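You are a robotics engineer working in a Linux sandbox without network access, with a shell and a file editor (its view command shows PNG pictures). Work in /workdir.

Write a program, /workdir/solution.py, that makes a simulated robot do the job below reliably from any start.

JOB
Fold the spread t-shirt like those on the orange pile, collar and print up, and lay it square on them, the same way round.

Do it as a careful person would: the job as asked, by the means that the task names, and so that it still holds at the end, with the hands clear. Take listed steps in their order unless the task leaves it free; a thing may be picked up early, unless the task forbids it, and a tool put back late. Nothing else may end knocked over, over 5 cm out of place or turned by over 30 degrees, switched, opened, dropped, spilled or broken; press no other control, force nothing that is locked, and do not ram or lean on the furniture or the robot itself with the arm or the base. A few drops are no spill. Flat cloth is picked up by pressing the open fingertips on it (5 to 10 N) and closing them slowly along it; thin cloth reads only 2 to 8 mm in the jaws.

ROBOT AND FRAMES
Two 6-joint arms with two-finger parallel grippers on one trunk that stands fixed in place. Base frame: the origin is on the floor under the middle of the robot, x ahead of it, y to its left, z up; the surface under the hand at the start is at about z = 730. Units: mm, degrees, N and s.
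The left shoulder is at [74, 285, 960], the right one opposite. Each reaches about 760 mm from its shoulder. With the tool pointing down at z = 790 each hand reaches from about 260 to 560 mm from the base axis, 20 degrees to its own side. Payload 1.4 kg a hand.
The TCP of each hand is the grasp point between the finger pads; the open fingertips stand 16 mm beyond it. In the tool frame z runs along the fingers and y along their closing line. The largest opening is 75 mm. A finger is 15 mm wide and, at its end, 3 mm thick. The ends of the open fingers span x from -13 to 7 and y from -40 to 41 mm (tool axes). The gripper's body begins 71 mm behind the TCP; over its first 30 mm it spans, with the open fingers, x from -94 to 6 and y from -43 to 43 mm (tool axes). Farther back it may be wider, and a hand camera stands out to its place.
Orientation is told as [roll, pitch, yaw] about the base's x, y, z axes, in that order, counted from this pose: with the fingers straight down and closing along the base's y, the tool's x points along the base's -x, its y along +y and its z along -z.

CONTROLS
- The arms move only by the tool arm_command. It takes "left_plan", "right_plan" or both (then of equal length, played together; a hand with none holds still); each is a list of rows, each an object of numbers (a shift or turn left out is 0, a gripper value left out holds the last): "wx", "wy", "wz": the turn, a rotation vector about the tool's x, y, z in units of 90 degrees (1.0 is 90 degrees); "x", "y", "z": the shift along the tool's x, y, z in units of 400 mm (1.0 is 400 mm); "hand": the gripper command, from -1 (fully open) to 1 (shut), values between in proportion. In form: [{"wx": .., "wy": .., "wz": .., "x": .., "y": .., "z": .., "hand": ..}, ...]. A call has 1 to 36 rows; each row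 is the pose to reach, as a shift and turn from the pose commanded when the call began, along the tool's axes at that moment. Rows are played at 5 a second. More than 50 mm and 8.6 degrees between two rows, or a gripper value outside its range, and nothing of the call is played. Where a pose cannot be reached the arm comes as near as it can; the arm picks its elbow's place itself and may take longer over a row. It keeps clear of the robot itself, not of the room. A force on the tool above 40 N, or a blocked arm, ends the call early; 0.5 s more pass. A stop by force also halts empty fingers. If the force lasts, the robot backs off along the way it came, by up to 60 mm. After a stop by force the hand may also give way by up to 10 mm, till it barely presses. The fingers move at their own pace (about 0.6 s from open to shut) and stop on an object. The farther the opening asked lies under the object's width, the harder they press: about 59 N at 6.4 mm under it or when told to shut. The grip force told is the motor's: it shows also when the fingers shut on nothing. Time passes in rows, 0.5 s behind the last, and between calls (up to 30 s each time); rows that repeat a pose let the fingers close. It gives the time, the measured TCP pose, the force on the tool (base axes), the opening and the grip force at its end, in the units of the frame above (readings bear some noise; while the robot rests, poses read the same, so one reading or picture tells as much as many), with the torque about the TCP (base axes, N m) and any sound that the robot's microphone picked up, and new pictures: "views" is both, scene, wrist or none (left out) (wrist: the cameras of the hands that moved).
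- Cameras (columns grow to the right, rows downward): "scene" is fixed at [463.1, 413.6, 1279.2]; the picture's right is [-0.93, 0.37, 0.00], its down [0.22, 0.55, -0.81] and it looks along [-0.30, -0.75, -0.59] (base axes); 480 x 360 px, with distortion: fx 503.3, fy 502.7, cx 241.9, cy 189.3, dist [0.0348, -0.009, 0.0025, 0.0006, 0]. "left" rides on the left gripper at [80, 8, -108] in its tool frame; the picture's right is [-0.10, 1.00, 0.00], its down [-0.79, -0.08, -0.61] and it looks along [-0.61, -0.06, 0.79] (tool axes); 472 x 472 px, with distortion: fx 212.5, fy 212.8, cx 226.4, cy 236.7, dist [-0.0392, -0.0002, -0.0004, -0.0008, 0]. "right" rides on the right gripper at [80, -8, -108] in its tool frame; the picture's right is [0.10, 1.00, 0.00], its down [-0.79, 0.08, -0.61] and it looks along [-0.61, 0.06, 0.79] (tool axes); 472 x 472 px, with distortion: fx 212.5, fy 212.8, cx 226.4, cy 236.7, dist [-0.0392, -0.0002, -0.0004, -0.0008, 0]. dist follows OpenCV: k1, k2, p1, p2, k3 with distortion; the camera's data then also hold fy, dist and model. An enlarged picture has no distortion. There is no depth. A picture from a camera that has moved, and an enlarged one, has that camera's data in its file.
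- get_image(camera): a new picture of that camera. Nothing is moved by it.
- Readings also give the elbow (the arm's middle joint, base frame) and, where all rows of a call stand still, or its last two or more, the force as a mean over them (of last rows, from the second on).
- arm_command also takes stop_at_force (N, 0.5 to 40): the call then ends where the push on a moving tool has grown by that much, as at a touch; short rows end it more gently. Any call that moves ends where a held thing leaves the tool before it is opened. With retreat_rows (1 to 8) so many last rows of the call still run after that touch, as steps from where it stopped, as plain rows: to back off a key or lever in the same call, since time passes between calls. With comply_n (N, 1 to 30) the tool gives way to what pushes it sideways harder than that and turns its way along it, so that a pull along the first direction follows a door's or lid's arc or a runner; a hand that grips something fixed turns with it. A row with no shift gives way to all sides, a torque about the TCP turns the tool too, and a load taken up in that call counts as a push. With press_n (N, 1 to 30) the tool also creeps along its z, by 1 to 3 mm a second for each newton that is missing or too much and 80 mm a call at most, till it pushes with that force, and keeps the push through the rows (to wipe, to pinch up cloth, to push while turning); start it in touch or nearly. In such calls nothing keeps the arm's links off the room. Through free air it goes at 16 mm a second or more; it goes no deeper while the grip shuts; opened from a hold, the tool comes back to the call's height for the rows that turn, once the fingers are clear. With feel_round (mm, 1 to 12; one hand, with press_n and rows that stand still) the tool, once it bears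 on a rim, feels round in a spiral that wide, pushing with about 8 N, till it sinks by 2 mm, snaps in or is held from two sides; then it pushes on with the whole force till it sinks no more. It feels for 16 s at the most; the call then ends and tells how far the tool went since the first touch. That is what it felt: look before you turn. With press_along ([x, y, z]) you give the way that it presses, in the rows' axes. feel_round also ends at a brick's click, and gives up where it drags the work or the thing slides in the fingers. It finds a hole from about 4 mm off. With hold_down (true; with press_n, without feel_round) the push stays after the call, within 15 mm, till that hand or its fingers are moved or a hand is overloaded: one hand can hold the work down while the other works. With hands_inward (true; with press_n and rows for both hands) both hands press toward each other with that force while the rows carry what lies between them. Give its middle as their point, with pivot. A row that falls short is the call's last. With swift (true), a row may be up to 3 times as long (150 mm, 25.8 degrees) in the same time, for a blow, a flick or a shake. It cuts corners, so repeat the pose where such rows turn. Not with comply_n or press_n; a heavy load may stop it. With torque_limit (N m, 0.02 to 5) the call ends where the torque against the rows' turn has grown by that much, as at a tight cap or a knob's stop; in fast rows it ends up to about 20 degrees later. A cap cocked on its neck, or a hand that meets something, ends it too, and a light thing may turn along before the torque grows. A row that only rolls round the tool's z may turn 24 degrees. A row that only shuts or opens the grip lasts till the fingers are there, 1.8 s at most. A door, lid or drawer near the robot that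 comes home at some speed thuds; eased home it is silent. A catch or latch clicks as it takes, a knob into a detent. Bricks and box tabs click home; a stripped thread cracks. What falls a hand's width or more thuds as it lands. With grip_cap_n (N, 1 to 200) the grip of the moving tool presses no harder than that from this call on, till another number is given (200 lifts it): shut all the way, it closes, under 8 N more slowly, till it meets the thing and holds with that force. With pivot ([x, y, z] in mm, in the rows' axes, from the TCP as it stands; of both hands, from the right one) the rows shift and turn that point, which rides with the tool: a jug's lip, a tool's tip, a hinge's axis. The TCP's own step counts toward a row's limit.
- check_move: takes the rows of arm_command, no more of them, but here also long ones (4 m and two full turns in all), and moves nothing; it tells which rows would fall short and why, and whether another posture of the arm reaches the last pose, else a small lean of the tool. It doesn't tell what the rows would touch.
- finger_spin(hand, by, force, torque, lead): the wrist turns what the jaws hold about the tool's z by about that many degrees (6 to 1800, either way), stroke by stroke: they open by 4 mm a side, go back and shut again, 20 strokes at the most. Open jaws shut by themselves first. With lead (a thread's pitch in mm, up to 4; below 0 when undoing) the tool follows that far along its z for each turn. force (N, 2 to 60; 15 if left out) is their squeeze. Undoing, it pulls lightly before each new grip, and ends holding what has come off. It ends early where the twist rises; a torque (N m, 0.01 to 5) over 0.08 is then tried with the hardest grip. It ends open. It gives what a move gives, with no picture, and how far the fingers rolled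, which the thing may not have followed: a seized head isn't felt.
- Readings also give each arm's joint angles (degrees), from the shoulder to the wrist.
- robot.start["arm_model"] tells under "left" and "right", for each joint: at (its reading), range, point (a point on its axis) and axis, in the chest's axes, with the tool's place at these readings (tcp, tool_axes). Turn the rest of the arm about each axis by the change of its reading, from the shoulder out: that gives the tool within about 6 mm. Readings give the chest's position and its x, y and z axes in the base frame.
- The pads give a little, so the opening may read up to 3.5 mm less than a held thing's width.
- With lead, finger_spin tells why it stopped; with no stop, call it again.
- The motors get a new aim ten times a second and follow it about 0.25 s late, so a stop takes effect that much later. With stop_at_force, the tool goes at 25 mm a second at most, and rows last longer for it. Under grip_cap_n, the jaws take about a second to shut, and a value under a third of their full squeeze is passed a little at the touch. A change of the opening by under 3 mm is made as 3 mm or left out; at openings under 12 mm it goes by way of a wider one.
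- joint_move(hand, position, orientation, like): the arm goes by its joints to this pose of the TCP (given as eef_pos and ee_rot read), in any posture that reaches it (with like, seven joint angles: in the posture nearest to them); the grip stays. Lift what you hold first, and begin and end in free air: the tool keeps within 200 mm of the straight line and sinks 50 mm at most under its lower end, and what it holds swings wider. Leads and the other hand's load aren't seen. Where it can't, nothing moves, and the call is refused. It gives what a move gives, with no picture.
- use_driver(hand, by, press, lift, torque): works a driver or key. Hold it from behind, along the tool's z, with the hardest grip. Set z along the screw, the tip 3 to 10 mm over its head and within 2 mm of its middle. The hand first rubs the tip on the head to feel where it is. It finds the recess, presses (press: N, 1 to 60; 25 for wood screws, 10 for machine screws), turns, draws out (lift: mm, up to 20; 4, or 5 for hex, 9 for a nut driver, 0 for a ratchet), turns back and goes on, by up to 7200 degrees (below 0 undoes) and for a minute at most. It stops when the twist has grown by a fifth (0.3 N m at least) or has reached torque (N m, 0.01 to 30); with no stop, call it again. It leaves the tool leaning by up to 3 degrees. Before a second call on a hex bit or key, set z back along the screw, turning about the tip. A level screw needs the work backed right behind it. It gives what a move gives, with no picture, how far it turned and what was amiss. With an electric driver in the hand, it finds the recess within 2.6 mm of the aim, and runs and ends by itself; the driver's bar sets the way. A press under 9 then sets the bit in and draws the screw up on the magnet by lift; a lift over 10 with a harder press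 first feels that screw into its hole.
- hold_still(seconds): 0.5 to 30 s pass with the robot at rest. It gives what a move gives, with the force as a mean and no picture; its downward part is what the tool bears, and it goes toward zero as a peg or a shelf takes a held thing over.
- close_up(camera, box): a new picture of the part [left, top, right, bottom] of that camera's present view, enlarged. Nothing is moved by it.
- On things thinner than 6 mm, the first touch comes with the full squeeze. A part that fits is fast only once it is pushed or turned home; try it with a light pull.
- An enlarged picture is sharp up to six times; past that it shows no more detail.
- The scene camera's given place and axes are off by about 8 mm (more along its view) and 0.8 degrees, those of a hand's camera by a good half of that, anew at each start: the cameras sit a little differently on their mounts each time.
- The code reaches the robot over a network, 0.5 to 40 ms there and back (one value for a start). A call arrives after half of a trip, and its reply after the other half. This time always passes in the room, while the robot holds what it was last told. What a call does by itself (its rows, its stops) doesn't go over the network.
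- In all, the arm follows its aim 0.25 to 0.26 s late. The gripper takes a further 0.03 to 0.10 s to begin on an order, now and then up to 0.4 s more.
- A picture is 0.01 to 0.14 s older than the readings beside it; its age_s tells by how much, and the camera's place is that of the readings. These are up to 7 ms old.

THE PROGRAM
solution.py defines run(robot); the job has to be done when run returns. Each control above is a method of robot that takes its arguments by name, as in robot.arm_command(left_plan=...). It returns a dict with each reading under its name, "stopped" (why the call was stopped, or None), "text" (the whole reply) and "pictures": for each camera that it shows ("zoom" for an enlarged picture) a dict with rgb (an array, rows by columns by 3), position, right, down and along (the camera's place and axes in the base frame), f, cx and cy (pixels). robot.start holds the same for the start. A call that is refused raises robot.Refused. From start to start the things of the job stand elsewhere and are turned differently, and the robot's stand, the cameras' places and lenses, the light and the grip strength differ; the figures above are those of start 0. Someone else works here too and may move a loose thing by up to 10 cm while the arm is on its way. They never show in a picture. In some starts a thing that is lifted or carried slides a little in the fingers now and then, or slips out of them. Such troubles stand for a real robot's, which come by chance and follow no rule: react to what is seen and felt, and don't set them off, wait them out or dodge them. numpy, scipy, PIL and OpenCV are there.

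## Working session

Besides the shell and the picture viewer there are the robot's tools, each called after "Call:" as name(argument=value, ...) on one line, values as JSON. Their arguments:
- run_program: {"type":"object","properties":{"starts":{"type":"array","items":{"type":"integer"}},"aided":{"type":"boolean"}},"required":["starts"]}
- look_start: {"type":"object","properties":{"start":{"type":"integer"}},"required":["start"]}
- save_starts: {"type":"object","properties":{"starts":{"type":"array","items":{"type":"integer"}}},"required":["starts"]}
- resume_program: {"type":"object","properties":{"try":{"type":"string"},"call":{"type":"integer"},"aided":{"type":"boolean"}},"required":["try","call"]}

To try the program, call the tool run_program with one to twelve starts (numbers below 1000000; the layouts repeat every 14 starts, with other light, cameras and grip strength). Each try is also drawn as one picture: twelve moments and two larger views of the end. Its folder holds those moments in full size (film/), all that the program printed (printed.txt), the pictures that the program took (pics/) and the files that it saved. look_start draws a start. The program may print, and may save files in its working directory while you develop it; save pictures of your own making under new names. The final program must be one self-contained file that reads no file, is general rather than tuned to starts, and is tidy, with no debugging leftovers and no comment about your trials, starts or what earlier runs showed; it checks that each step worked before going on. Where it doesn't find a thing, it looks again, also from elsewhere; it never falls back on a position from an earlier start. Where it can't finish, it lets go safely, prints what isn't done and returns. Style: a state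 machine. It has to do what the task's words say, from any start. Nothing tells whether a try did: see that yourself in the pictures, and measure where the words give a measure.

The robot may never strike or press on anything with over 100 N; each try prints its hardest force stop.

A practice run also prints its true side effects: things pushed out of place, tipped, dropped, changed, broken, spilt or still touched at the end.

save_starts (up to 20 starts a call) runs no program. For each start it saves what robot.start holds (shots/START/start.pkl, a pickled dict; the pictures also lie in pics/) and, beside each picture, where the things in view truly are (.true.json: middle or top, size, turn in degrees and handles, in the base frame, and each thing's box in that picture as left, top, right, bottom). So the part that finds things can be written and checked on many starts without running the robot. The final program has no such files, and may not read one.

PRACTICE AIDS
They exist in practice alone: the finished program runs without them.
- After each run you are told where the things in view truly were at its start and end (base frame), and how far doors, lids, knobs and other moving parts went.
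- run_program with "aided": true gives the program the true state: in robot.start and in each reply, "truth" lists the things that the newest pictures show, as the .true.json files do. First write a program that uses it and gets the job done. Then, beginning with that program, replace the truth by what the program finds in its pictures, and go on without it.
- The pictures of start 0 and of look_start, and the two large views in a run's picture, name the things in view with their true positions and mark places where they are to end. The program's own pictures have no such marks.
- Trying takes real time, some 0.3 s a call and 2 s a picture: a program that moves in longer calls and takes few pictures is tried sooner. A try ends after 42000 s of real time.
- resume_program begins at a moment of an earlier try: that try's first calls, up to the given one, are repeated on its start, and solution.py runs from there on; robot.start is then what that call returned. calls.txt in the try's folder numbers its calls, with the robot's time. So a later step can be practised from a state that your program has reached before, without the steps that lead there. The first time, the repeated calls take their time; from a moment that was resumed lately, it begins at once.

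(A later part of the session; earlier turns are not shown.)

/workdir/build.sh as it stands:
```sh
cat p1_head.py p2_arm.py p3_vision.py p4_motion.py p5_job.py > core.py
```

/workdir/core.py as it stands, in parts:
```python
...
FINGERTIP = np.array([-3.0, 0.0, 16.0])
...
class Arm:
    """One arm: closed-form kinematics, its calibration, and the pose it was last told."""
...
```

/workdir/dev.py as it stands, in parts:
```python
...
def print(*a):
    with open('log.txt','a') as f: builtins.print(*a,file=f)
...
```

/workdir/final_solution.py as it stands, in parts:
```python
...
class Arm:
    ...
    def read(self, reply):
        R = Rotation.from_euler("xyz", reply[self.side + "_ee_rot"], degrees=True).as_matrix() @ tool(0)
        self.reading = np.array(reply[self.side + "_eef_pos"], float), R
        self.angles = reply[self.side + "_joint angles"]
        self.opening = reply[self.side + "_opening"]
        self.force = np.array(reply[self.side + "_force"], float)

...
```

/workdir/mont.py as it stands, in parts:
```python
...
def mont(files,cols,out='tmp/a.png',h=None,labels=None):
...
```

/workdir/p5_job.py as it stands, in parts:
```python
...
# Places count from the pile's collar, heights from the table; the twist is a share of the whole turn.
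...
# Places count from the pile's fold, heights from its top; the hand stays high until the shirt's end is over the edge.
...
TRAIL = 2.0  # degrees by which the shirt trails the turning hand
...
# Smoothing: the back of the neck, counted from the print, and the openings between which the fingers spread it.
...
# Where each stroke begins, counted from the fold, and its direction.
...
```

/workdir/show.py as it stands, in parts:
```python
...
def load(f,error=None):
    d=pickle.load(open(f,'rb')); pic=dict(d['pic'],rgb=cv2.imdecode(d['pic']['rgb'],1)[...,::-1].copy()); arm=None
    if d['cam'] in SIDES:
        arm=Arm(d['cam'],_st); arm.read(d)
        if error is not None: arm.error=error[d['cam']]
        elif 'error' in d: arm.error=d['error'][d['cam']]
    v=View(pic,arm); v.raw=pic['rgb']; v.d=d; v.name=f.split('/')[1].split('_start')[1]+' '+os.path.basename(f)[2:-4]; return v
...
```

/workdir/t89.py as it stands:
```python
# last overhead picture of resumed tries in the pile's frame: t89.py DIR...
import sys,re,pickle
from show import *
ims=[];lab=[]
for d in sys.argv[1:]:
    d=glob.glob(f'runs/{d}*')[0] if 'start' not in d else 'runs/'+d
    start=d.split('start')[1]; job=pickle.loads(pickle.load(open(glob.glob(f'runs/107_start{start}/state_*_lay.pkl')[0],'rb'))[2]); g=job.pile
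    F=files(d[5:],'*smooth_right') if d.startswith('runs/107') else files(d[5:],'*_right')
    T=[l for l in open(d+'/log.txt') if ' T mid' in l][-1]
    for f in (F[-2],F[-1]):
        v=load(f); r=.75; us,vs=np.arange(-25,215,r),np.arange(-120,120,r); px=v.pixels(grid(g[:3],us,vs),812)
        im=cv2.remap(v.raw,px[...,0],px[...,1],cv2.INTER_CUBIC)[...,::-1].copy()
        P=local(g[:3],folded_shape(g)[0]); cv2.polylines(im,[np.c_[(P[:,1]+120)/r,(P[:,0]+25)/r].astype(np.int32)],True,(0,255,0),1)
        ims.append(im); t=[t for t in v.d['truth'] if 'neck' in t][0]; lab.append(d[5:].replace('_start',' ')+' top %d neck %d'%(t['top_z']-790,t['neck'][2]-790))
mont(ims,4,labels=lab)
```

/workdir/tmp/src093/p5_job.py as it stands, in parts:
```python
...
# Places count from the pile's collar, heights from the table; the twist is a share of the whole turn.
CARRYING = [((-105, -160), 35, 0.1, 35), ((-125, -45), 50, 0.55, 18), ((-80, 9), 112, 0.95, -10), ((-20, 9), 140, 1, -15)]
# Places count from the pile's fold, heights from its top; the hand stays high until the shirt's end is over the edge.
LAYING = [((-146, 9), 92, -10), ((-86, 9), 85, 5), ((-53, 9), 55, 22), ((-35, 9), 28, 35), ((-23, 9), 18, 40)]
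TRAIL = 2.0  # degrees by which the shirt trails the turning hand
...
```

```bash
cd /workdir; for r in 116 117; do cat runs/${r}_start*/log.txt | grep -v "^  #" | cut -c1-150; done; python t89.py 107_start204 116 107_start207 117
```

```text
      T mid [ 348 -427  803] top 828 neck [ 430 -441  797] hem [ 437 -426  440 -451] slv [ 390 -389  352 -427]
resumed 172.1 172.1 smooth
== smooth after call 0
  > laid [-10.7  -6.7  -3.2  -6.    8.2  30.1] 31.89 1.0
      T mid [ 348 -432  803] top 828 neck [ 428 -451  800] hem [ 436 -433  436 -461] slv [ 394 -399  354 -432]
      T mid [ 348 -432  803] top 827 neck [ 431 -450  798] hem [ 437 -433  437 -460] slv [ 394 -398  353 -432]
      T mid [ 348 -431  801] top 823 neck [ 430 -449  798] hem [ 437 -432  437 -460] slv [ 392 -398  354 -431]
      T mid [ 348 -430  802] top 821 neck [ 431 -445  797] hem [ 438 -430  436 -460] slv [ 394 -397  354 -431]
== inspect after call 41
  > laid [-10.3 -14.4 353.6  -5.2   8.9  30.2] 33.8 1.0
      T mid [ 345 -375  803] top 831 neck [ 431 -383  817] hem [ 436 -363  440 -409] slv [ 376 -315  345 -383]
resumed 180.2 180.2 smooth
== smooth after call 0
  > laid [-12.8  -2.2   0.1  -6.3   3.9  30.2] 28.38 0.99
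      T mid [ 345 -375  803] top 830 neck [ 430 -382  810] hem [ 436 -363  440 -409] slv [ 376 -315  345 -383]
      T mid [ 345 -375  803] top 829 neck [ 426 -381  804] hem [ 436 -364  440 -409] slv [ 376 -315  345 -383]
      T mid [ 346 -375  803] top 827 neck [ 427 -382  797] hem [ 436 -364  440 -409] slv [ 376 -315  345 -383]
      T mid [ 346 -375  803] top 830 neck [ 429 -353  799] hem [ 437 -362  440 -415] slv [ 378 -316  346 -384]
      T mid [ 346 -376  803] top 826 neck [ 433 -359  803] hem [ 437 -363  439 -413] slv [ 378 -316  345 -384]
      T mid [ 345 -376  801] top 826 neck [ 432 -359  803] hem [ 437 -363  439 -413] slv [ 377 -319  345 -383]
      T mid [ 347 -377  801] top 824 neck [ 433 -359  803] hem [ 438 -363  440 -413] slv [ 376 -316  346 -384]
      T mid [ 347 -376  801] top 820 neck [ 433 -359  803] hem [ 438 -364  440 -413] slv [ 379 -317  346 -384]
== inspect after call 53
  > laid [-12.9   1.1   0.6  -8.5   7.1  30.1] 28.17 1.0
```

View /workdir/tmp/a.png

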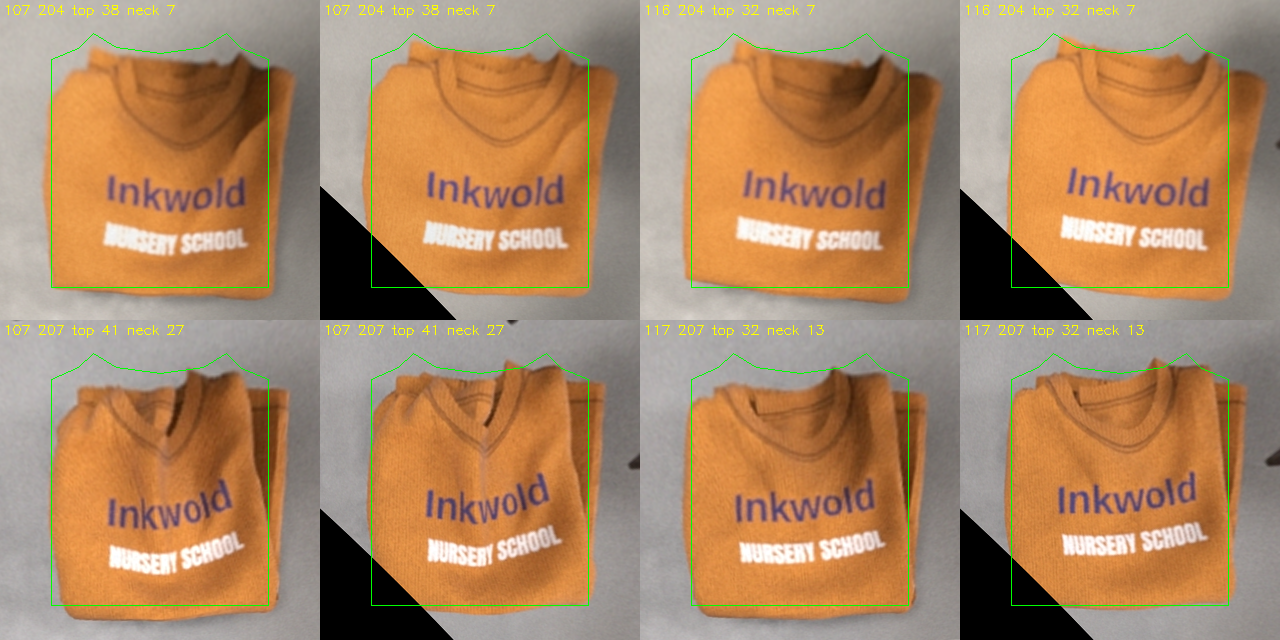

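```bash
cd /workdir && python - <<'EOF'
s=open('p5_job.py').read()
s=s.replace("NECK, NECK_OPENINGS = (-104, 4), (24.0, 68.0)","NECK, NECK_OPENINGS = (-104, 4), (24.0, 60.0)")
s=s.replace("((-80, 9), 112, 0.95, -10), ((-20, 9), 140, 1, -15)]","((-80, 11), 112, 0.95, -10), ((-20, 11), 140, 1, -15)]")
s=s.replace("LAYING = [((-146, 9), 92, -10), ((-86, 9), 85, 5), ((-53, 9), 55, 22), ((-35, 9), 28, 35), ((-23, 9), 18, 40)]","LAYING = [((-146, 11), 92, -10), ((-86, 11), 85, 5), ((-53, 11), 55, 22), ((-35, 11), 28, 35), ((-23, 11), 18, 40)]")
open('p5_job.py','w').write(s)
EOF
grep -n "^NECK\|^CARRYING\|^LAYING" p5_job.py; sh build.sh && python mock.py q 2>&1 | grep -v Done | cut -c1-60 | tail -14 && python final.py && cp final_solution.py solution.py && cp solution.py tmp/sol_118.py && mkdir -p tmp/src118 && cp p[1-5]_*.py tmp/src118/ && python -c "import ast;ast.parse(open('solution.py').read())" && grep -n "note\|open(\|import" solution.py; wc -l solution.py; uptime
```

```text
57:CARRYING = [((-105, -160), 35, 0.1, 35), ((-125, -45), 50, 0.55, 18), ((-80, 11), 112, 0.95, -10), ((-20, 11), 140, 1, -15)]
59:LAYING = [((-146, 11), 92, -10), ((-86, 11), 85, 5), ((-53, 11), 55, 22), ((-35, 11), 28, 35), ((-23, 11), 18, 40)]
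64:NECK, NECK_OPENINGS = (-104, 4), (24.0, 60.0)
0 t=214 calls 145 pics 47 survey:46 shift:160 flip:75 side:5
1 t=227 calls 155 pics 47 survey:62 shift:170 flip:81 side:5
2 t=224 calls 154 pics 47 survey:48 shift:163 flip:82 side:5
3 t=223 calls 152 pics 47 survey:73 shift:173 flip:76 side:5
4 t=226 calls 155 pics 47 survey:47 shift:163 flip:66 side:5
5 t=224 calls 153 pics 47 survey:74 shift:172 flip:80 side:5
6 t=226 calls 156 pics 47 survey:82 shift:174 flip:54 side:5
7 t=227 calls 157 pics 47 survey:54 shift:167 flip:80 side:5
8 t=236 calls 162 pics 50 survey:58 shift:128 flip:76 side:5
9 t=228 calls 155 pics 47 survey:46 shift:164 flip:86 side:5
10 t=226 calls 158 pics 48 survey:60 shift:169 flip:81 side:
11 t=238 calls 163 pics 50 survey:67 shift:170 flip:104 side
12 t=226 calls 155 pics 47 survey:43 shift:163 flip:69 side:
13 t=229 calls 156 pics 47 survey:40 shift:155 flip:77 side:
20:from collections import namedtuple
22:import cv2
23:import numpy as np
24:from scipy.spatial.transform import Rotation
1277 solution.py
 10:37:46 up 19:30,  0 users,  load average: 1.64, 0.50, 0.17
```

Call:
run_program(starts=[208,209,210,211,212,213,214,215,216,217,218,219])

```text
start 208: the program ran to its end; ended at 237 s after 173 calls; force stops 0; side effects: none; picture: runs/118_start208/film.png
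truly, at the start (base frame, mm): orange t-shirt middle [428.0, 1.0, 732.0], its own corners (two of the hem, then the upper outer ends) [[590.0, -195.0, 732.0], [664.0, 97.0, 732.0], [387.0, 249.0, 733.0], [274.0, -197.0, 733.0]], the middle of its top edge [254.0, 45.0, 732.0], 100% lying open; folded orange t-shirt middle [312.0, -421.0, 781.0], turned -90.0 degrees; folded orange t-shirt middle [318.0, -423.0, 760.0], turned -89.0 degrees; folded orange t-shirt middle [312.0, -418.0, 740.0], turned -91.0 degrees
truly, at the end (base frame, mm): orange t-shirt middle [310.0, -418.0, 802.0], its own corners (two of the hem, then the upper outer ends) [[400.0, -379.0, 801.0], [402.0, -428.0, 802.0], [339.0, -377.0, 803.0], [276.0, -366.0, 800.0]], the middle of its top edge [394.0, -414.0, 797.0], 28% lying open; folded orange t-shirt middle [312.0, -422.0, 781.0], turned -90.0 degrees; folded orange t-shirt middle [318.0, -423.0, 760.0], turned -89.0 degrees; folded orange t-shirt middle [312.0, -418.0, 740.0], turned -91.0 degrees
Done: the shirt lies on the pile, its size off by 14 mm and its edges by up to 25 mm

start 209: the program ran to its end; ended at 227 s after 169 calls; force stops 0; side effects: none; picture: runs/118_start209/film.png
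truly, at the start (base frame, mm): orange t-shirt middle [374.0, -90.0, 732.0], its own corners (two of the hem, then the upper outer ends) [[575.0, -247.0, 732.0], [584.0, 54.0, 732.0], [280.0, 143.0, 733.0], [266.0, -317.0, 733.0]], the middle of its top edge [194.0, -85.0, 732.0], 100% lying open; folded orange t-shirt middle [312.0, -471.0, 781.0], turned -90.0 degrees; folded orange t-shirt middle [318.0, -473.0, 760.0], turned -89.0 degrees; folded orange t-shirt middle [312.0, -468.0, 740.0], turned -91.0 degrees
truly, at the end (base frame, mm): orange t-shirt middle [307.0, -477.0, 802.0], its own corners (two of the hem, then the upper outer ends) [[382.0, -463.0, 800.0], [384.0, -501.0, 797.0], [352.0, -439.0, 806.0], [310.0, -483.0, 797.0]], the middle of its top edge [399.0, -488.0, 793.0], 28% lying open; folded orange t-shirt middle [312.0, -471.0, 781.0], turned -90.0 degrees; folded orange t-shirt middle [318.0, -473.0, 760.0], turned -89.0 degrees; folded orange t-shirt middle [312.0, -468.0, 740.0], turned -91.0 degrees
Done: the shirt lies on the pile, its size off by 6 mm and its edges by up to 6 mm

start 210: the program ran to its end; ended at 222 s after 170 calls; force stops 0; side effects: none; picture: runs/118_start210/film.png
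truly, at the start (base frame, mm): orange t-shirt middle [420.0, -46.0, 732.0], its own corners (two of the hem, then the upper outer ends) [[610.0, -215.0, 732.0], [639.0, 84.0, 733.0], [342.0, 193.0, 733.0], [297.0, -265.0, 733.0]], the middle of its top edge [241.0, -28.0, 732.0], 100% lying open; folded orange t-shirt middle [312.0, -521.0, 781.0], turned -90.0 degrees; folded orange t-shirt middle [318.0, -523.0, 760.0], turned -89.0 degrees; folded orange t-shirt middle [312.0, -518.0, 740.0], turned -91.0 degrees
truly, at the end (base frame, mm): orange t-shirt middle [303.0, -520.0, 802.0], its own corners (two of the hem, then the upper outer ends) [[383.0, -486.0, 800.0], [391.0, -549.0, 799.0], [341.0, -477.0, 806.0], [337.0, -525.0, 797.0]], the middle of its top edge [397.0, -520.0, 796.0], 28% lying open; folded orange t-shirt middle [318.0, -523.0, 760.0], turned -89.0 degrees; folded orange t-shirt middle [312.0, -518.0, 740.0], turned -91.0 degrees
Done: the shirt lies on the pile, its size off by 10 mm and its edges by up to 15 mm

start 211: the program ran to its end; ended at 237 s after 192 calls; force stops 0; side effects: none; picture: runs/118_start211/film.png
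truly, at the start (base frame, mm): orange t-shirt middle [494.0, 42.0, 732.0], its own corners (two of the hem, then the upper outer ends) [[702.0, -105.0, 732.0], [697.0, 196.0, 732.0], [389.0, 270.0, 733.0], [397.0, -190.0, 733.0]], the middle of its top edge [314.0, 39.0, 732.0], 100% lying open; folded orange t-shirt middle [412.0, -371.0, 781.0], turned -90.0 degrees; folded orange t-shirt middle [418.0, -373.0, 760.0], turned -89.0 degrees; folded orange t-shirt middle [412.0, -368.0, 740.0], turned -91.0 degrees
truly, at the end (base frame, mm): orange t-shirt middle [402.0, -373.0, 802.0], its own corners (two of the hem, then the upper outer ends) [[491.0, -362.0, 801.0], [478.0, -398.0, 798.0], [442.0, -347.0, 813.0], [423.0, -362.0, 799.0]], the middle of its top edge [487.0, -375.0, 799.0], 27% lying open; folded orange t-shirt middle [412.0, -371.0, 781.0], turned -90.0 degrees; folded orange t-shirt middle [418.0, -373.0, 760.0], turned -89.0 degrees; folded orange t-shirt middle [412.0, -368.0, 740.0], turned -91.0 degrees
Done: the shirt lies on the pile, its size off by 11 mm and its edges by up to 12 mm

start 212: the program ran to its end; ended at 313 s after 255 calls; force stops 0; side effects: none; picture: runs/118_start212/film.png
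truly, at the start (base frame, mm): orange t-shirt middle [397.0, 90.0, 732.0], its own corners (two of the hem, then the upper outer ends) [[622.0, -29.0, 732.0], [578.0, 269.0, 732.0], [264.0, 303.0, 733.0], [331.0, -152.0, 733.0]], the middle of its top edge [219.0, 64.0, 732.0], 100% lying open; folded orange t-shirt middle [312.0, -321.0, 781.0], turned -90.0 degrees; folded orange t-shirt middle [318.0, -323.0, 760.0], turned -89.0 degrees; folded orange t-shirt middle [312.0, -318.0, 740.0], turned -91.0 degrees
truly, at the end (base frame, mm): orange t-shirt middle [313.0, -317.0, 803.0], its own corners (two of the hem, then the upper outer ends) [[378.0, -282.0, 809.0], [399.0, -340.0, 798.0], [338.0, -262.0, 809.0], [327.0, -313.0, 802.0]], the middle of its top edge [410.0, -311.0, 802.0], 28% lying open; folded orange t-shirt middle [312.0, -322.0, 781.0], turned -90.0 degrees; folded orange t-shirt middle [318.0, -323.0, 760.0], turned -89.0 degrees; folded orange t-shirt middle [312.0, -318.0, 740.0], turned -91.0 degrees
halve: right hand out of reach, approached as far as the arm can
Done: the shirt lies on the pile, its size off by 8 mm and its edges by up to 23 mm

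start 213: the program ran to its end; ended at 337 s after 302 calls; force stops 0; side effects: none; picture: runs/118_start213/film.png
truly, at the start (base frame, mm): orange t-shirt middle [526.0, 87.0, 732.0], its own corners (two of the hem, then the upper outer ends) [[709.0, -90.0, 732.0], [750.0, 209.0, 732.0], [458.0, 329.0, 733.0], [395.0, -127.0, 733.0]], the middle of its top edge [348.0, 112.0, 732.0], 100% lying open; folded orange t-shirt middle [412.0, -321.0, 781.0], turned -90.0 degrees; folded orange t-shirt middle [418.0, -323.0, 760.0], turned -89.0 degrees; folded orange t-shirt middle [412.0, -318.0, 740.0], turned -91.0 degrees
truly, at the end (base frame, mm): orange t-shirt middle [446.0, 59.0, 738.0], its own corners (two of the hem, then the upper outer ends) [[467.0, 254.0, 740.0], [505.0, 231.0, 741.0], [360.0, -18.0, 736.0], [481.0, -28.0, 762.0]], the middle of its top edge [401.0, -101.0, 732.0], 47% lying open; folded orange t-shirt middle [412.0, -321.0, 781.0], turned -90.0 degrees; folded orange t-shirt middle [418.0, -323.0, 760.0], turned -89.0 degrees; folded orange t-shirt middle [412.0, -318.0, 740.0], turned -91.0 degrees
halve: right hand out of reach, approached as far as the arm can
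halve: right hand out of reach, approached as far as the arm can
halve: right hand out of reach, approached as far as the arm can
halve: right hand out of reach, approached as far as the arm can
halve: right hand out of reach, approached as far as the arm can
Not done: the shirt is only partly folded

start 214: the program ran to its end; ended at 234 s after 176 calls; force stops 0; side effects: none; picture: runs/118_start214/film.png
truly, at the start (base frame, mm): orange t-shirt middle [416.0, -57.0, 732.0], its own corners (two of the hem, then the upper outer ends) [[636.0, -185.0, 732.0], [604.0, 115.0, 733.0], [291.0, 162.0, 733.0], [340.0, -296.0, 733.0]], the middle of its top edge [237.0, -76.0, 732.0], 100% lying open; folded orange t-shirt middle [312.0, -471.0, 781.0], turned -90.0 degrees; folded orange t-shirt middle [318.0, -473.0, 760.0], turned -89.0 degrees; folded orange t-shirt middle [312.0, -468.0, 740.0], turned -91.0 degrees
truly, at the end (base frame, mm): orange t-shirt middle [310.0, -476.0, 802.0], its own corners (two of the hem, then the upper outer ends) [[403.0, -461.0, 801.0], [406.0, -509.0, 799.0], [341.0, -430.0, 808.0], [328.0, -496.0, 797.0]], the middle of its top edge [395.0, -491.0, 797.0], 27% lying open; folded orange t-shirt middle [308.0, -476.0, 781.0], turned -90.0 degrees; folded orange t-shirt middle [315.0, -477.0, 760.0], turned -89.0 degrees; folded orange t-shirt middle [309.0, -471.0, 740.0], turned -92.0 degrees
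Done: the shirt lies on the pile, its size off by 2 mm and its edges by up to 4 mm

start 215: the program ran to its end; ended at 233 s after 169 calls; force stops 0; side effects: none; picture: runs/118_start215/film.png
truly, at the start (base frame, mm): orange t-shirt middle [509.0, 101.0, 732.0], its own corners (two of the hem, then the upper outer ends) [[728.0, -29.0, 732.0], [699.0, 271.0, 732.0], [386.0, 321.0, 733.0], [431.0, -138.0, 733.0]], the middle of its top edge [330.0, 84.0, 732.0], 100% lying open; folded orange t-shirt middle [412.0, -371.0, 781.0], turned -90.0 degrees; folded orange t-shirt middle [418.0, -373.0, 760.0], turned -89.0 degrees; folded orange t-shirt middle [412.0, -368.0, 740.0], turned -91.0 degrees
truly, at the end (base frame, mm): orange t-shirt middle [392.0, -376.0, 801.0], its own corners (two of the hem, then the upper outer ends) [[490.0, -351.0, 802.0], [478.0, -412.0, 798.0], [434.0, -347.0, 804.0], [416.0, -364.0, 796.0]], the middle of its top edge [480.0, -386.0, 798.0], 29% lying open; folded orange t-shirt middle [412.0, -372.0, 781.0], turned -90.0 degrees; folded orange t-shirt middle [418.0, -373.0, 760.0], turned -89.0 degrees; folded orange t-shirt middle [412.0, -368.0, 740.0], turned -91.0 degrees
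Done: the shirt lies on the pile, its size off by 17 mm and its edges by up to 13 mm

start 216: the program ran to its end; ended at 235 s after 183 calls; force stops 0; side effects: none; picture: runs/118_start216/film.png
truly, at the start (base frame, mm): orange t-shirt middle [501.0, 123.0, 732.0], its own corners (two of the hem, then the upper outer ends) [[678.0, -60.0, 732.0], [729.0, 237.0, 732.0], [440.0, 366.0, 733.0], [363.0, -87.0, 733.0]], the middle of its top edge [324.0, 153.0, 732.0], 100% lying open; folded orange t-shirt middle [412.0, -321.0, 781.0], turned -90.0 degrees; folded orange t-shirt middle [418.0, -323.0, 760.0], turned -89.0 degrees; folded orange t-shirt middle [412.0, -318.0, 740.0], turned -91.0 degrees
truly, at the end (base frame, mm): orange t-shirt middle [401.0, -324.0, 802.0], its own corners (two of the hem, then the upper outer ends) [[494.0, -316.0, 801.0], [476.0, -358.0, 797.0], [444.0, -293.0, 808.0], [402.0, -303.0, 800.0]], the middle of its top edge [490.0, -329.0, 800.0], 28% lying open; folded orange t-shirt middle [412.0, -321.0, 781.0], turned -90.0 degrees; folded orange t-shirt middle [418.0, -323.0, 760.0], turned -89.0 degrees; folded orange t-shirt middle [412.0, -318.0, 740.0], turned -91.0 degrees
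Done: the shirt lies on the pile, its size off by 12 mm and its edges by up to 17 mm

start 217: the program ran to its end; ended at 236 s after 181 calls; force stops 0; side effects: none; picture: runs/118_start217/film.png
truly, at the start (base frame, mm): orange t-shirt middle [429.0, 78.0, 732.0], its own corners (two of the hem, then the upper outer ends) [[627.0, -81.0, 732.0], [641.0, 219.0, 732.0], [338.0, 312.0, 733.0], [318.0, -148.0, 733.0]], the middle of its top edge [249.0, 86.0, 732.0], 100% lying open; folded orange t-shirt middle [312.0, -371.0, 781.0], turned -90.0 degrees; folded orange t-shirt middle [318.0, -373.0, 760.0], turned -89.0 degrees; folded orange t-shirt middle [312.0, -368.0, 740.0], turned -91.0 degrees
truly, at the end (base frame, mm): orange t-shirt middle [314.0, -377.0, 801.0], its own corners (two of the hem, then the upper outer ends) [[416.0, -346.0, 799.0], [417.0, -412.0, 796.0], [344.0, -343.0, 809.0], [301.0, -348.0, 800.0]], the middle of its top edge [388.0, -367.0, 797.0], 30% lying open; folded orange t-shirt middle [312.0, -371.0, 781.0], turned -90.0 degrees; folded orange t-shirt middle [318.0, -373.0, 760.0], turned -89.0 degrees; folded orange t-shirt middle [312.0, -368.0, 740.0], turned -91.0 degrees
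Done: the shirt lies on the pile, its size off by 15 mm and its edges by up to 13 mm

start 218: the program ran to its end; ended at 234 s after 187 calls; force stops 0; side effects: none; picture: runs/118_start218/film.png
truly, at the start (base frame, mm): orange t-shirt middle [467.0, -4.0, 732.0], its own corners (two of the hem, then the upper outer ends) [[635.0, -195.0, 732.0], [700.0, 99.0, 732.0], [418.0, 242.0, 733.0], [319.0, -207.0, 733.0]], the middle of its top edge [291.0, 35.0, 732.0], 100% lying open; folded orange t-shirt middle [362.0, -421.0, 781.0], turned -90.0 degrees; folded orange t-shirt middle [368.0, -423.0, 760.0], turned -89.0 degrees; folded orange t-shirt middle [362.0, -418.0, 740.0], turned -91.0 degrees
truly, at the end (base frame, mm): orange t-shirt middle [356.0, -426.0, 803.0], its own corners (two of the hem, then the upper outer ends) [[443.0, -403.0, 802.0], [446.0, -452.0, 798.0], [384.0, -387.0, 810.0], [395.0, -425.0, 796.0]], the middle of its top edge [439.0, -440.0, 797.0], 28% lying open; folded orange t-shirt middle [362.0, -422.0, 781.0], turned -90.0 degrees; folded orange t-shirt middle [368.0, -423.0, 760.0], turned -89.0 degrees; folded orange t-shirt middle [362.0, -418.0, 740.0], turned -91.0 degrees
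Done: the shirt lies on the pile, its size off by 14 mm and its edges by up to 9 mm

start 219: the program ran to its end; ended at 222 s after 172 calls; force stops 0; side effects: none; picture: runs/118_start219/film.png
truly, at the start (base frame, mm): orange t-shirt middle [432.0, -45.0, 732.0], its own corners (two of the hem, then the upper outer ends) [[616.0, -221.0, 732.0], [655.0, 78.0, 733.0], [362.0, 197.0, 733.0], [302.0, -260.0, 733.0]], the middle of its top edge [254.0, -21.0, 732.0], 100% lying open; folded orange t-shirt middle [312.0, -471.0, 781.0], turned -90.0 degrees; folded orange t-shirt middle [318.0, -473.0, 760.0], turned -89.0 degrees; folded orange t-shirt middle [312.0, -468.0, 740.0], turned -91.0 degrees
truly, at the end (base frame, mm): orange t-shirt middle [309.0, -479.0, 802.0], its own corners (two of the hem, then the upper outer ends) [[384.0, -475.0, 800.0], [385.0, -515.0, 798.0], [360.0, -453.0, 807.0], [355.0, -493.0, 797.0]], the middle of its top edge [404.0, -491.0, 794.0], 29% lying open; folded orange t-shirt middle [312.0, -472.0, 781.0], turned -90.0 degrees; folded orange t-shirt middle [318.0, -473.0, 760.0], turned -89.0 degrees; folded orange t-shirt middle [312.0, -468.0, 740.0], turned -91.0 degrees
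Done: the shirt lies on the pile, its size off by 9 mm and its edges by up to 12 mm
```

```bash
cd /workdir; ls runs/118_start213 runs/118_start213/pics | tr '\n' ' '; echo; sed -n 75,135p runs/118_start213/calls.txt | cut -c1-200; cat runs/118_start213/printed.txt
```

```text
runs/118_start213: calls.txt film film.png pics printed.txt solution.py  runs/118_start213/pics: 000_left.json 000_left.png 000_right.json 000_right.png 000_scene.json 000_scene.png 002_left.json 002_left.png 003_right.json 003_right.png 004_scene.json 004_scene.png 006_left.json 006_left.png 007_right.json 007_right.png 010_left.json 010_left.png 011_right.json 011_right.png 013_right.json 013_right.png 016_right.json 016_right.png 018_left.json 018_left.png 019_right.json 019_right.png 020_scene.json 020_scene.png 030_left.json 030_left.png 031_right.json 031_right.png 032_scene.json 032_scene.png 035_left.json 035_left.png 036_right.json 036_right.png 043_left.json 043_left.png 044_right.json 044_right.png 057_left.json 057_left.png 058_right.json 058_right.png 059_scene.json 059_scene.png 061_left.json 061_left.png 062_right.json 062_right.png 070_left.json 070_left.png 071_right.json 071_right.png 081_left.json 081_left.png 082_right.json 082_right.png 083_scene.json 083_scene.png 087_left.json 087_left.png 092_left.json 092_left.png 099_right.json 099_right.png 105_right.json 105_right.png 112_right.json 112_right.png 127_left.json 127_left.png 128_right.json 128_right.png 129_scene.json 129_scene.png 131_left.json 131_left.png 132_right.json 132_right.png 133_scene.json 133_scene.png 136_left.json 136_left.png 142_left.json 142_left.png 148_right.json 148_right.png 154_right.json 154_right.png 162_right.json 162_right.png 176_left.json 176_left.png 177_right.json 177_right.png 178_scene.json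 178_scene.png 180_left.json 180_left.png 181_right.json 181_right.png 182_scene.json 182_scene.png 185_left.json 185_left.png 192_left.json 192_left.png 197_right.json 197_right.png 204_right.json 204_right.png 211_right.json 211_right.png 225_left.json 225_left.png 226_right.json 226_right.png 227_scene.json 227_scene.png 229_left.json 229_left.png 230_right.json 230_right.png 231_scene.json 231_scene.png 234_left.json 234_left.png 239_left.json 239_left.png 245_right.json 245_right.png 252_right.json 252_right.png 260_right.json 260_right.png 273_left.json 273_left.png 274_right.json 274_right.png 275_scene.json 275_scene.png 277_left.json 277_left.png 278_right.json 278_right.png 279_scene.json 279_scene.png 282_left.json 282_left.png 287_left.json 287_left.png 293_right.json 293_right.png 299_right.json 299_right.png 306_right.json 306_right.png 313_right.json 313_right.png 318_right.json 318_right.png 326_right.json 326_right.png 
75 98.7 s arm_command
76 99.4 s arm_command
77 100.8 s arm_command
78 100.8 s get_image
79 103.1 s arm_command
80 103.8 s arm_command
81 106.0 s arm_command
82 109.3 s arm_command
83 109.3 s get_image
84 110.1 s arm_command
85 110.8 s arm_command
86 111.6 s arm_command
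87 113.1 s arm_command
88 113.9 s arm_command
89 114.0 s get_image
90 114.9 s arm_command
91 115.7 s arm_command
92 116.4 s arm_command
93 117.2 s arm_command
94 118.9 s arm_command
95 118.9 s get_image
96 121.1 s arm_command
97 121.8 s arm_command
98 123.6 s arm_command
99 124.3 s arm_command
100 125.7 s arm_command
101 126.8 s arm_command
102 128.4 s arm_command
103 129.1 s joint_move
104 129.8 s joint_move
105 132.8 s arm_command
106 135.2 s arm_command
107 135.2 s get_image
108 135.3 s get_image
109 135.3 s get_image
110 136.8 s arm_command
111 136.8 s get_image
112 136.8 s get_image
113 136.9 s get_image
114 139.3 s arm_command
115 142.1 s arm_command
116 142.1 s get_image
117 143.1 s arm_command
118 143.8 s arm_command
119 144.5 s arm_command
120 145.9 s arm_command
121 145.9 s get_image
122 148.1 s arm_command
123 148.8 s arm_command
124 150.9 s arm_command
125 154.1 s arm_command
126 154.1 s get_image
127 155.4 s arm_command
128 156.1 s arm_command
129 156.9 s arm_command
130 158.2 s arm_command
131 158.9 s arm_command
132 158.9 s get_image
133 159.9 s arm_command
134 160.8 s arm_command
135 161.7 s arm_command
halve: right hand out of reach, approached as far as the arm can
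halve: right hand out of reach, approached as far as the arm can
halve: right hand out of reach, approached as far as the arm can
halve: right hand out of reach, approached as far as the arm can
halve: right hand out of reach, approached as far as the arm can
Not done: the shirt is only partly folded
```

View /workdir/runs/118_start213/film.png

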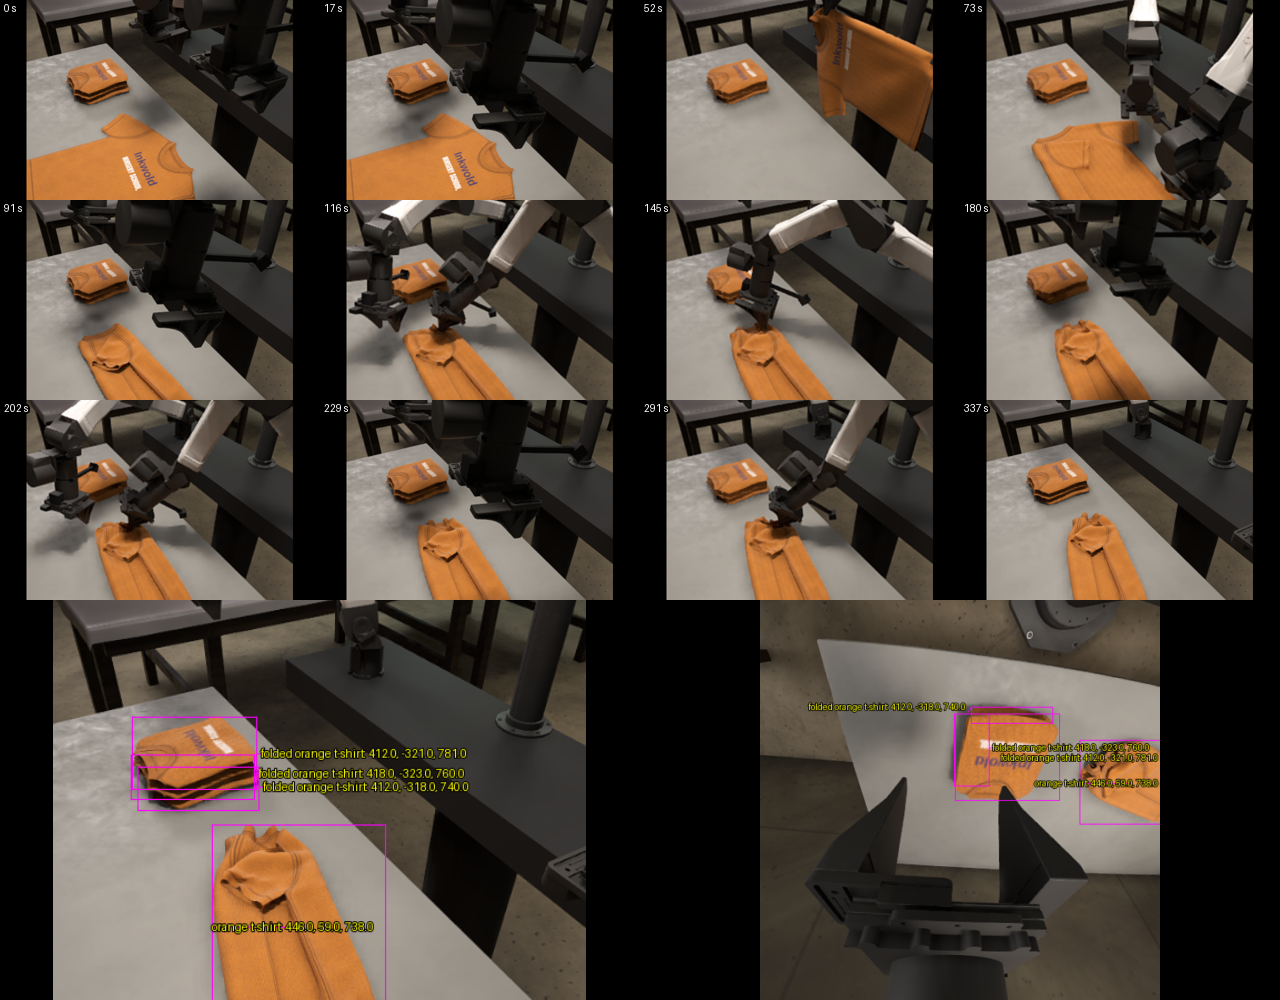

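```bash
cd /workdir && cat > t91.py <<'EOF'
import sys,glob,json,cv2,numpy as np,pickle
from core import *
from t69 import pic
from mont import mont
np.set_printoptions(precision=0,suppress=True,linewidth=200)
d=sys.argv[1]; ims=[];lab=[]
st=pickle.load(open('shots/0/start.pkl','rb'))
for n in sys.argv[2:]:
    f=glob.glob(f'runs/{d}/pics/{int(n):03d}_*.png')[0]; side=f[:-4].split('_')[-1]; j=json.load(open(f[:-3]+'json'))
    arm=Arm(side,st); p,R=arm.reading; q=st['pictures'][side]
    m0,m1=R.T@(np.array(q['position'])-p),R.T@np.array([q['right'],q['down'],q['along']]).T
    R=np.array([j['right'],j['down'],j['along']]).T@m1.T; p=np.array(j['position'])-R@m0
    print(n,side,'tip',p+R@FINGERTIP,'z',np.round(R[:,2]*100),'y',np.round(R[:,1]*100))
    ims.append(cv2.imread(f)[60:330,60:400]); lab.append(n+side)
mont(ims,4,labels=lab)
EOF
python t91.py 118_start213 81 82 87 92 99 105 112 142 154 162 204 211; ls runs/118_start212/pics | grep png | tr '\n' ' '; sed -n 1,58p p2_arm.py; grep -n "def overhang" -A16 p3_vision.py
```

```text
81 left tip [446. 249. 985.] z [ 16.  -3. -99.] y [16. 99. -1.]
82 right tip [447. -84. 998.] z [ 27.  15. -95.] y [-16.  98.  11.]
87 left tip [426. -81. 806.] z [ 22. -15. -96.] y [68. 73.  4.]
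92 left tip [435. -70. 730.] z [ 20. -14. -97.] y [68. 73.  4.]
99 right tip [578. -77. 831.] z [ 30.  26. -92.] y [-65.  76.   0.]
105 right tip [573. -83. 739.] z [ 28.  26. -92.] y [-64.  77.   2.]
112 right tip [568. -73. 740.] z [ 27.  23. -93.] y [-64.  77.   1.]
142 left tip [416. -65. 730.] z [ 14. -10. -98.] y [73. 68.  4.]
154 right tip [546. -95. 737.] z [ 20.  16. -97.] y [-60.  80.   1.]
162 right tip [542. -84. 738.] z [ 19.  14. -97.] y [-59.  81.   0.]
204 right tip [ 539. -113.  734.] z [ 18.  12. -98.] y [-55.  84.   1.]
211 right tip [ 532. -101.  734.] z [ 15.  10. -98.] y [-54.  84.   0.]
000_left.png 000_right.png 000_scene.png 002_left.png 003_right.png 004_scene.png 006_left.png 007_right.png 010_left.png 011_right.png 013_right.png 015_right.png 018_left.png 019_right.png 020_scene.png 030_left.png 031_right.png 032_scene.png 035_left.png 036_right.png 043_left.png 044_right.png 057_left.png 058_right.png 059_scene.png 061_left.png 062_right.png 068_left.png 069_right.png 078_left.png 079_right.png 080_scene.png 084_left.png 089_left.png 096_left.png 102_left.png 108_right.png 114_right.png 121_right.png 128_right.png 133_right.png 140_right.png 146_right.png 158_left.png 159_right.png 160_scene.png 162_left.png 163_right.png 164_scene.png 167_left.png 173_left.png 179_right.png 184_right.png 190_right.png 195_left.png 197_left.png 208_right.png 210_right.png 212_right.png 214_right.png 216_right.png 229_right.png 234_right.png 237_right.png 287_right.png 289_right.png 
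# ---------------------------------------------------------------- arms

JOINTS = [0, 1, 3, 4, 5, 6]
FINGERTIP = np.array([-3.0, 0.0, 16.0])
CAMERA = np.array([85.0, 0.0, -112.0])
SIGHT = unit(np.array([-0.2, 0.0, 1.0]))  # the middle of what a hand camera sees past the fingers
SHELF = np.array([(-500, -440, 0), (150, 440, 850)], float)  # the robot's own stand
FOOT_RADIUS, FOOT_TOP = 45.0, 960.0
FRICTION_LAG = np.array([0.3, 1.1, 0.8, 0.9, 0.75, 0.9])  # degrees by which each joint trails its command
COMPLIANCE = np.array([0.65, 0.65, 0.65, 1.7, 3.0, 3.0])  # degrees by which each joint yields to 1 N m
HAND_BALLS = np.array([(0, 0, 0, 12), (-12, 0, -40, 25), (-45, 0, -85, 50), (-45, 45, -70, 38), (-45, -45, -70, 38),
                       (-44, 0, -125, 35), (10, 0, -124, 10), (45, 0, -118, 10), (*CAMERA, 24)], float)


class Arm:
    """One arm: closed-form kinematics, its calibration, and the pose it was last told."""

    def __init__(self, side, start):
        self.side = side
        model = start["arm_model"][side]
        chest, axes = np.array(start["chest position"]), np.array(start["chest axes"]).T
        points = np.array(model["point"])[JOINTS] @ axes.T + chest
        lines = np.array(model["axis"])[JOINTS] @ axes.T
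        tcp, R = axes @ model["tcp"] + chest, axes @ np.array(model["tool_axes"]).T
        wrist = points[5] + lines[5] * ((points[4] - points[5]) @ lines[5])
        self.base = points[0]
        self.shoulder = np.linalg.norm((points[1] - points[0])[:2]), points[1][2]
        self.links = [np.linalg.norm(b - a) for a, b in zip(points[1:4], (points[2], points[3], wrist))]
        self.wrist = R.T @ (wrist - tcp)
        angles, _, own = self.posture(tcp, R)
        sign = np.sign((own * lines).sum(1))
        ends = sign[:, None] * (np.array(model["range"])[JOINTS] - np.array(model["at"])[JOINTS, None])
        self.limits = np.sort(ends, axis=1) + angles[:, None]
        self.error = np.zeros(12)  # six joint offsets, then the camera mount's turn and shift
        self.lag = np.zeros(6)
        self.read(start)
        self.told = self.goal = self.reading

    def posture(self, p, R):
        """Joint angles, points and axes for a tool pose; out of reach, the arm is straight."""
        upper, fore, neck = self.links
        wrist, z = p + R @ self.wrist, R[:, 2]
        out = unit(at(wrist - self.base, 0))
        across = cross(UP, out)
        drop = unit(z - across * (z @ across))
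        shoulder = at(self.base + out * self.shoulder[0], self.shoulder[1])
        end = wrist - neck * drop
        span = np.linalg.norm(end - shoulder)
        bend = np.arccos(np.clip((span ** 2 - upper ** 2 - fore ** 2) / (2 * upper * fore), -1, 1))
        first = (np.arctan2((end - shoulder) @ out, (end - shoulder)[2])
                 - np.arctan2(fore * np.sin(bend), upper + fore * np.cos(bend)))
        elbow = shoulder + upper * (np.sin(first) * out + np.cos(first) * UP)
        swing = cross(across, drop)
        angles = wrap(np.degrees([np.arctan2(out[1], out[0]), first, bend,
                                  np.arctan2(drop @ out, drop[2]) - first - bend,
                                  np.arctan2(cross(drop, z) @ swing, drop @ z),
                                  np.arctan2(cross(swing, R[:, 0]) @ z, swing @ R[:, 0])]))
134:    def overhang(self, finger, outward):
135-        """How far the cloth reaches beyond a fingertip that bears on it, toward the other finger."""
136-        xy = grid(np.r_[finger[:2], bearing(outward)], np.arange(0.0, 50.0), np.arange(-25.0, 25.0))
137-        return int((self.sample(self.warm, xy, finger[2] + 4)[0].sum(1) >= 5).sum())
138-
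139-    def ink(self, centre, z, radius=80.0):
140-        """The middle of the print that lies near a point, or None."""
141-        xy = grid(np.r_[centre, 0], *[np.arange(-radius, radius, 1.5)] * 2)
142-        found = (self.sample(self.printed, xy, z)[0] > 0) & (np.linalg.norm(xy - centre, axis=2) < radius)
143-        return xy[found].mean(0) if found.sum() > 60 else None
144-
145-
146-def depth_in(polygon, points):
147-    """How far inside a polygon each point lies; negative outside."""
148-    outline = polygon.astype(np.float32)
149-    return np.array([cv2.pointPolygonTest(outline, (float(x), float(y)), True) for x, y in points])
150-
```

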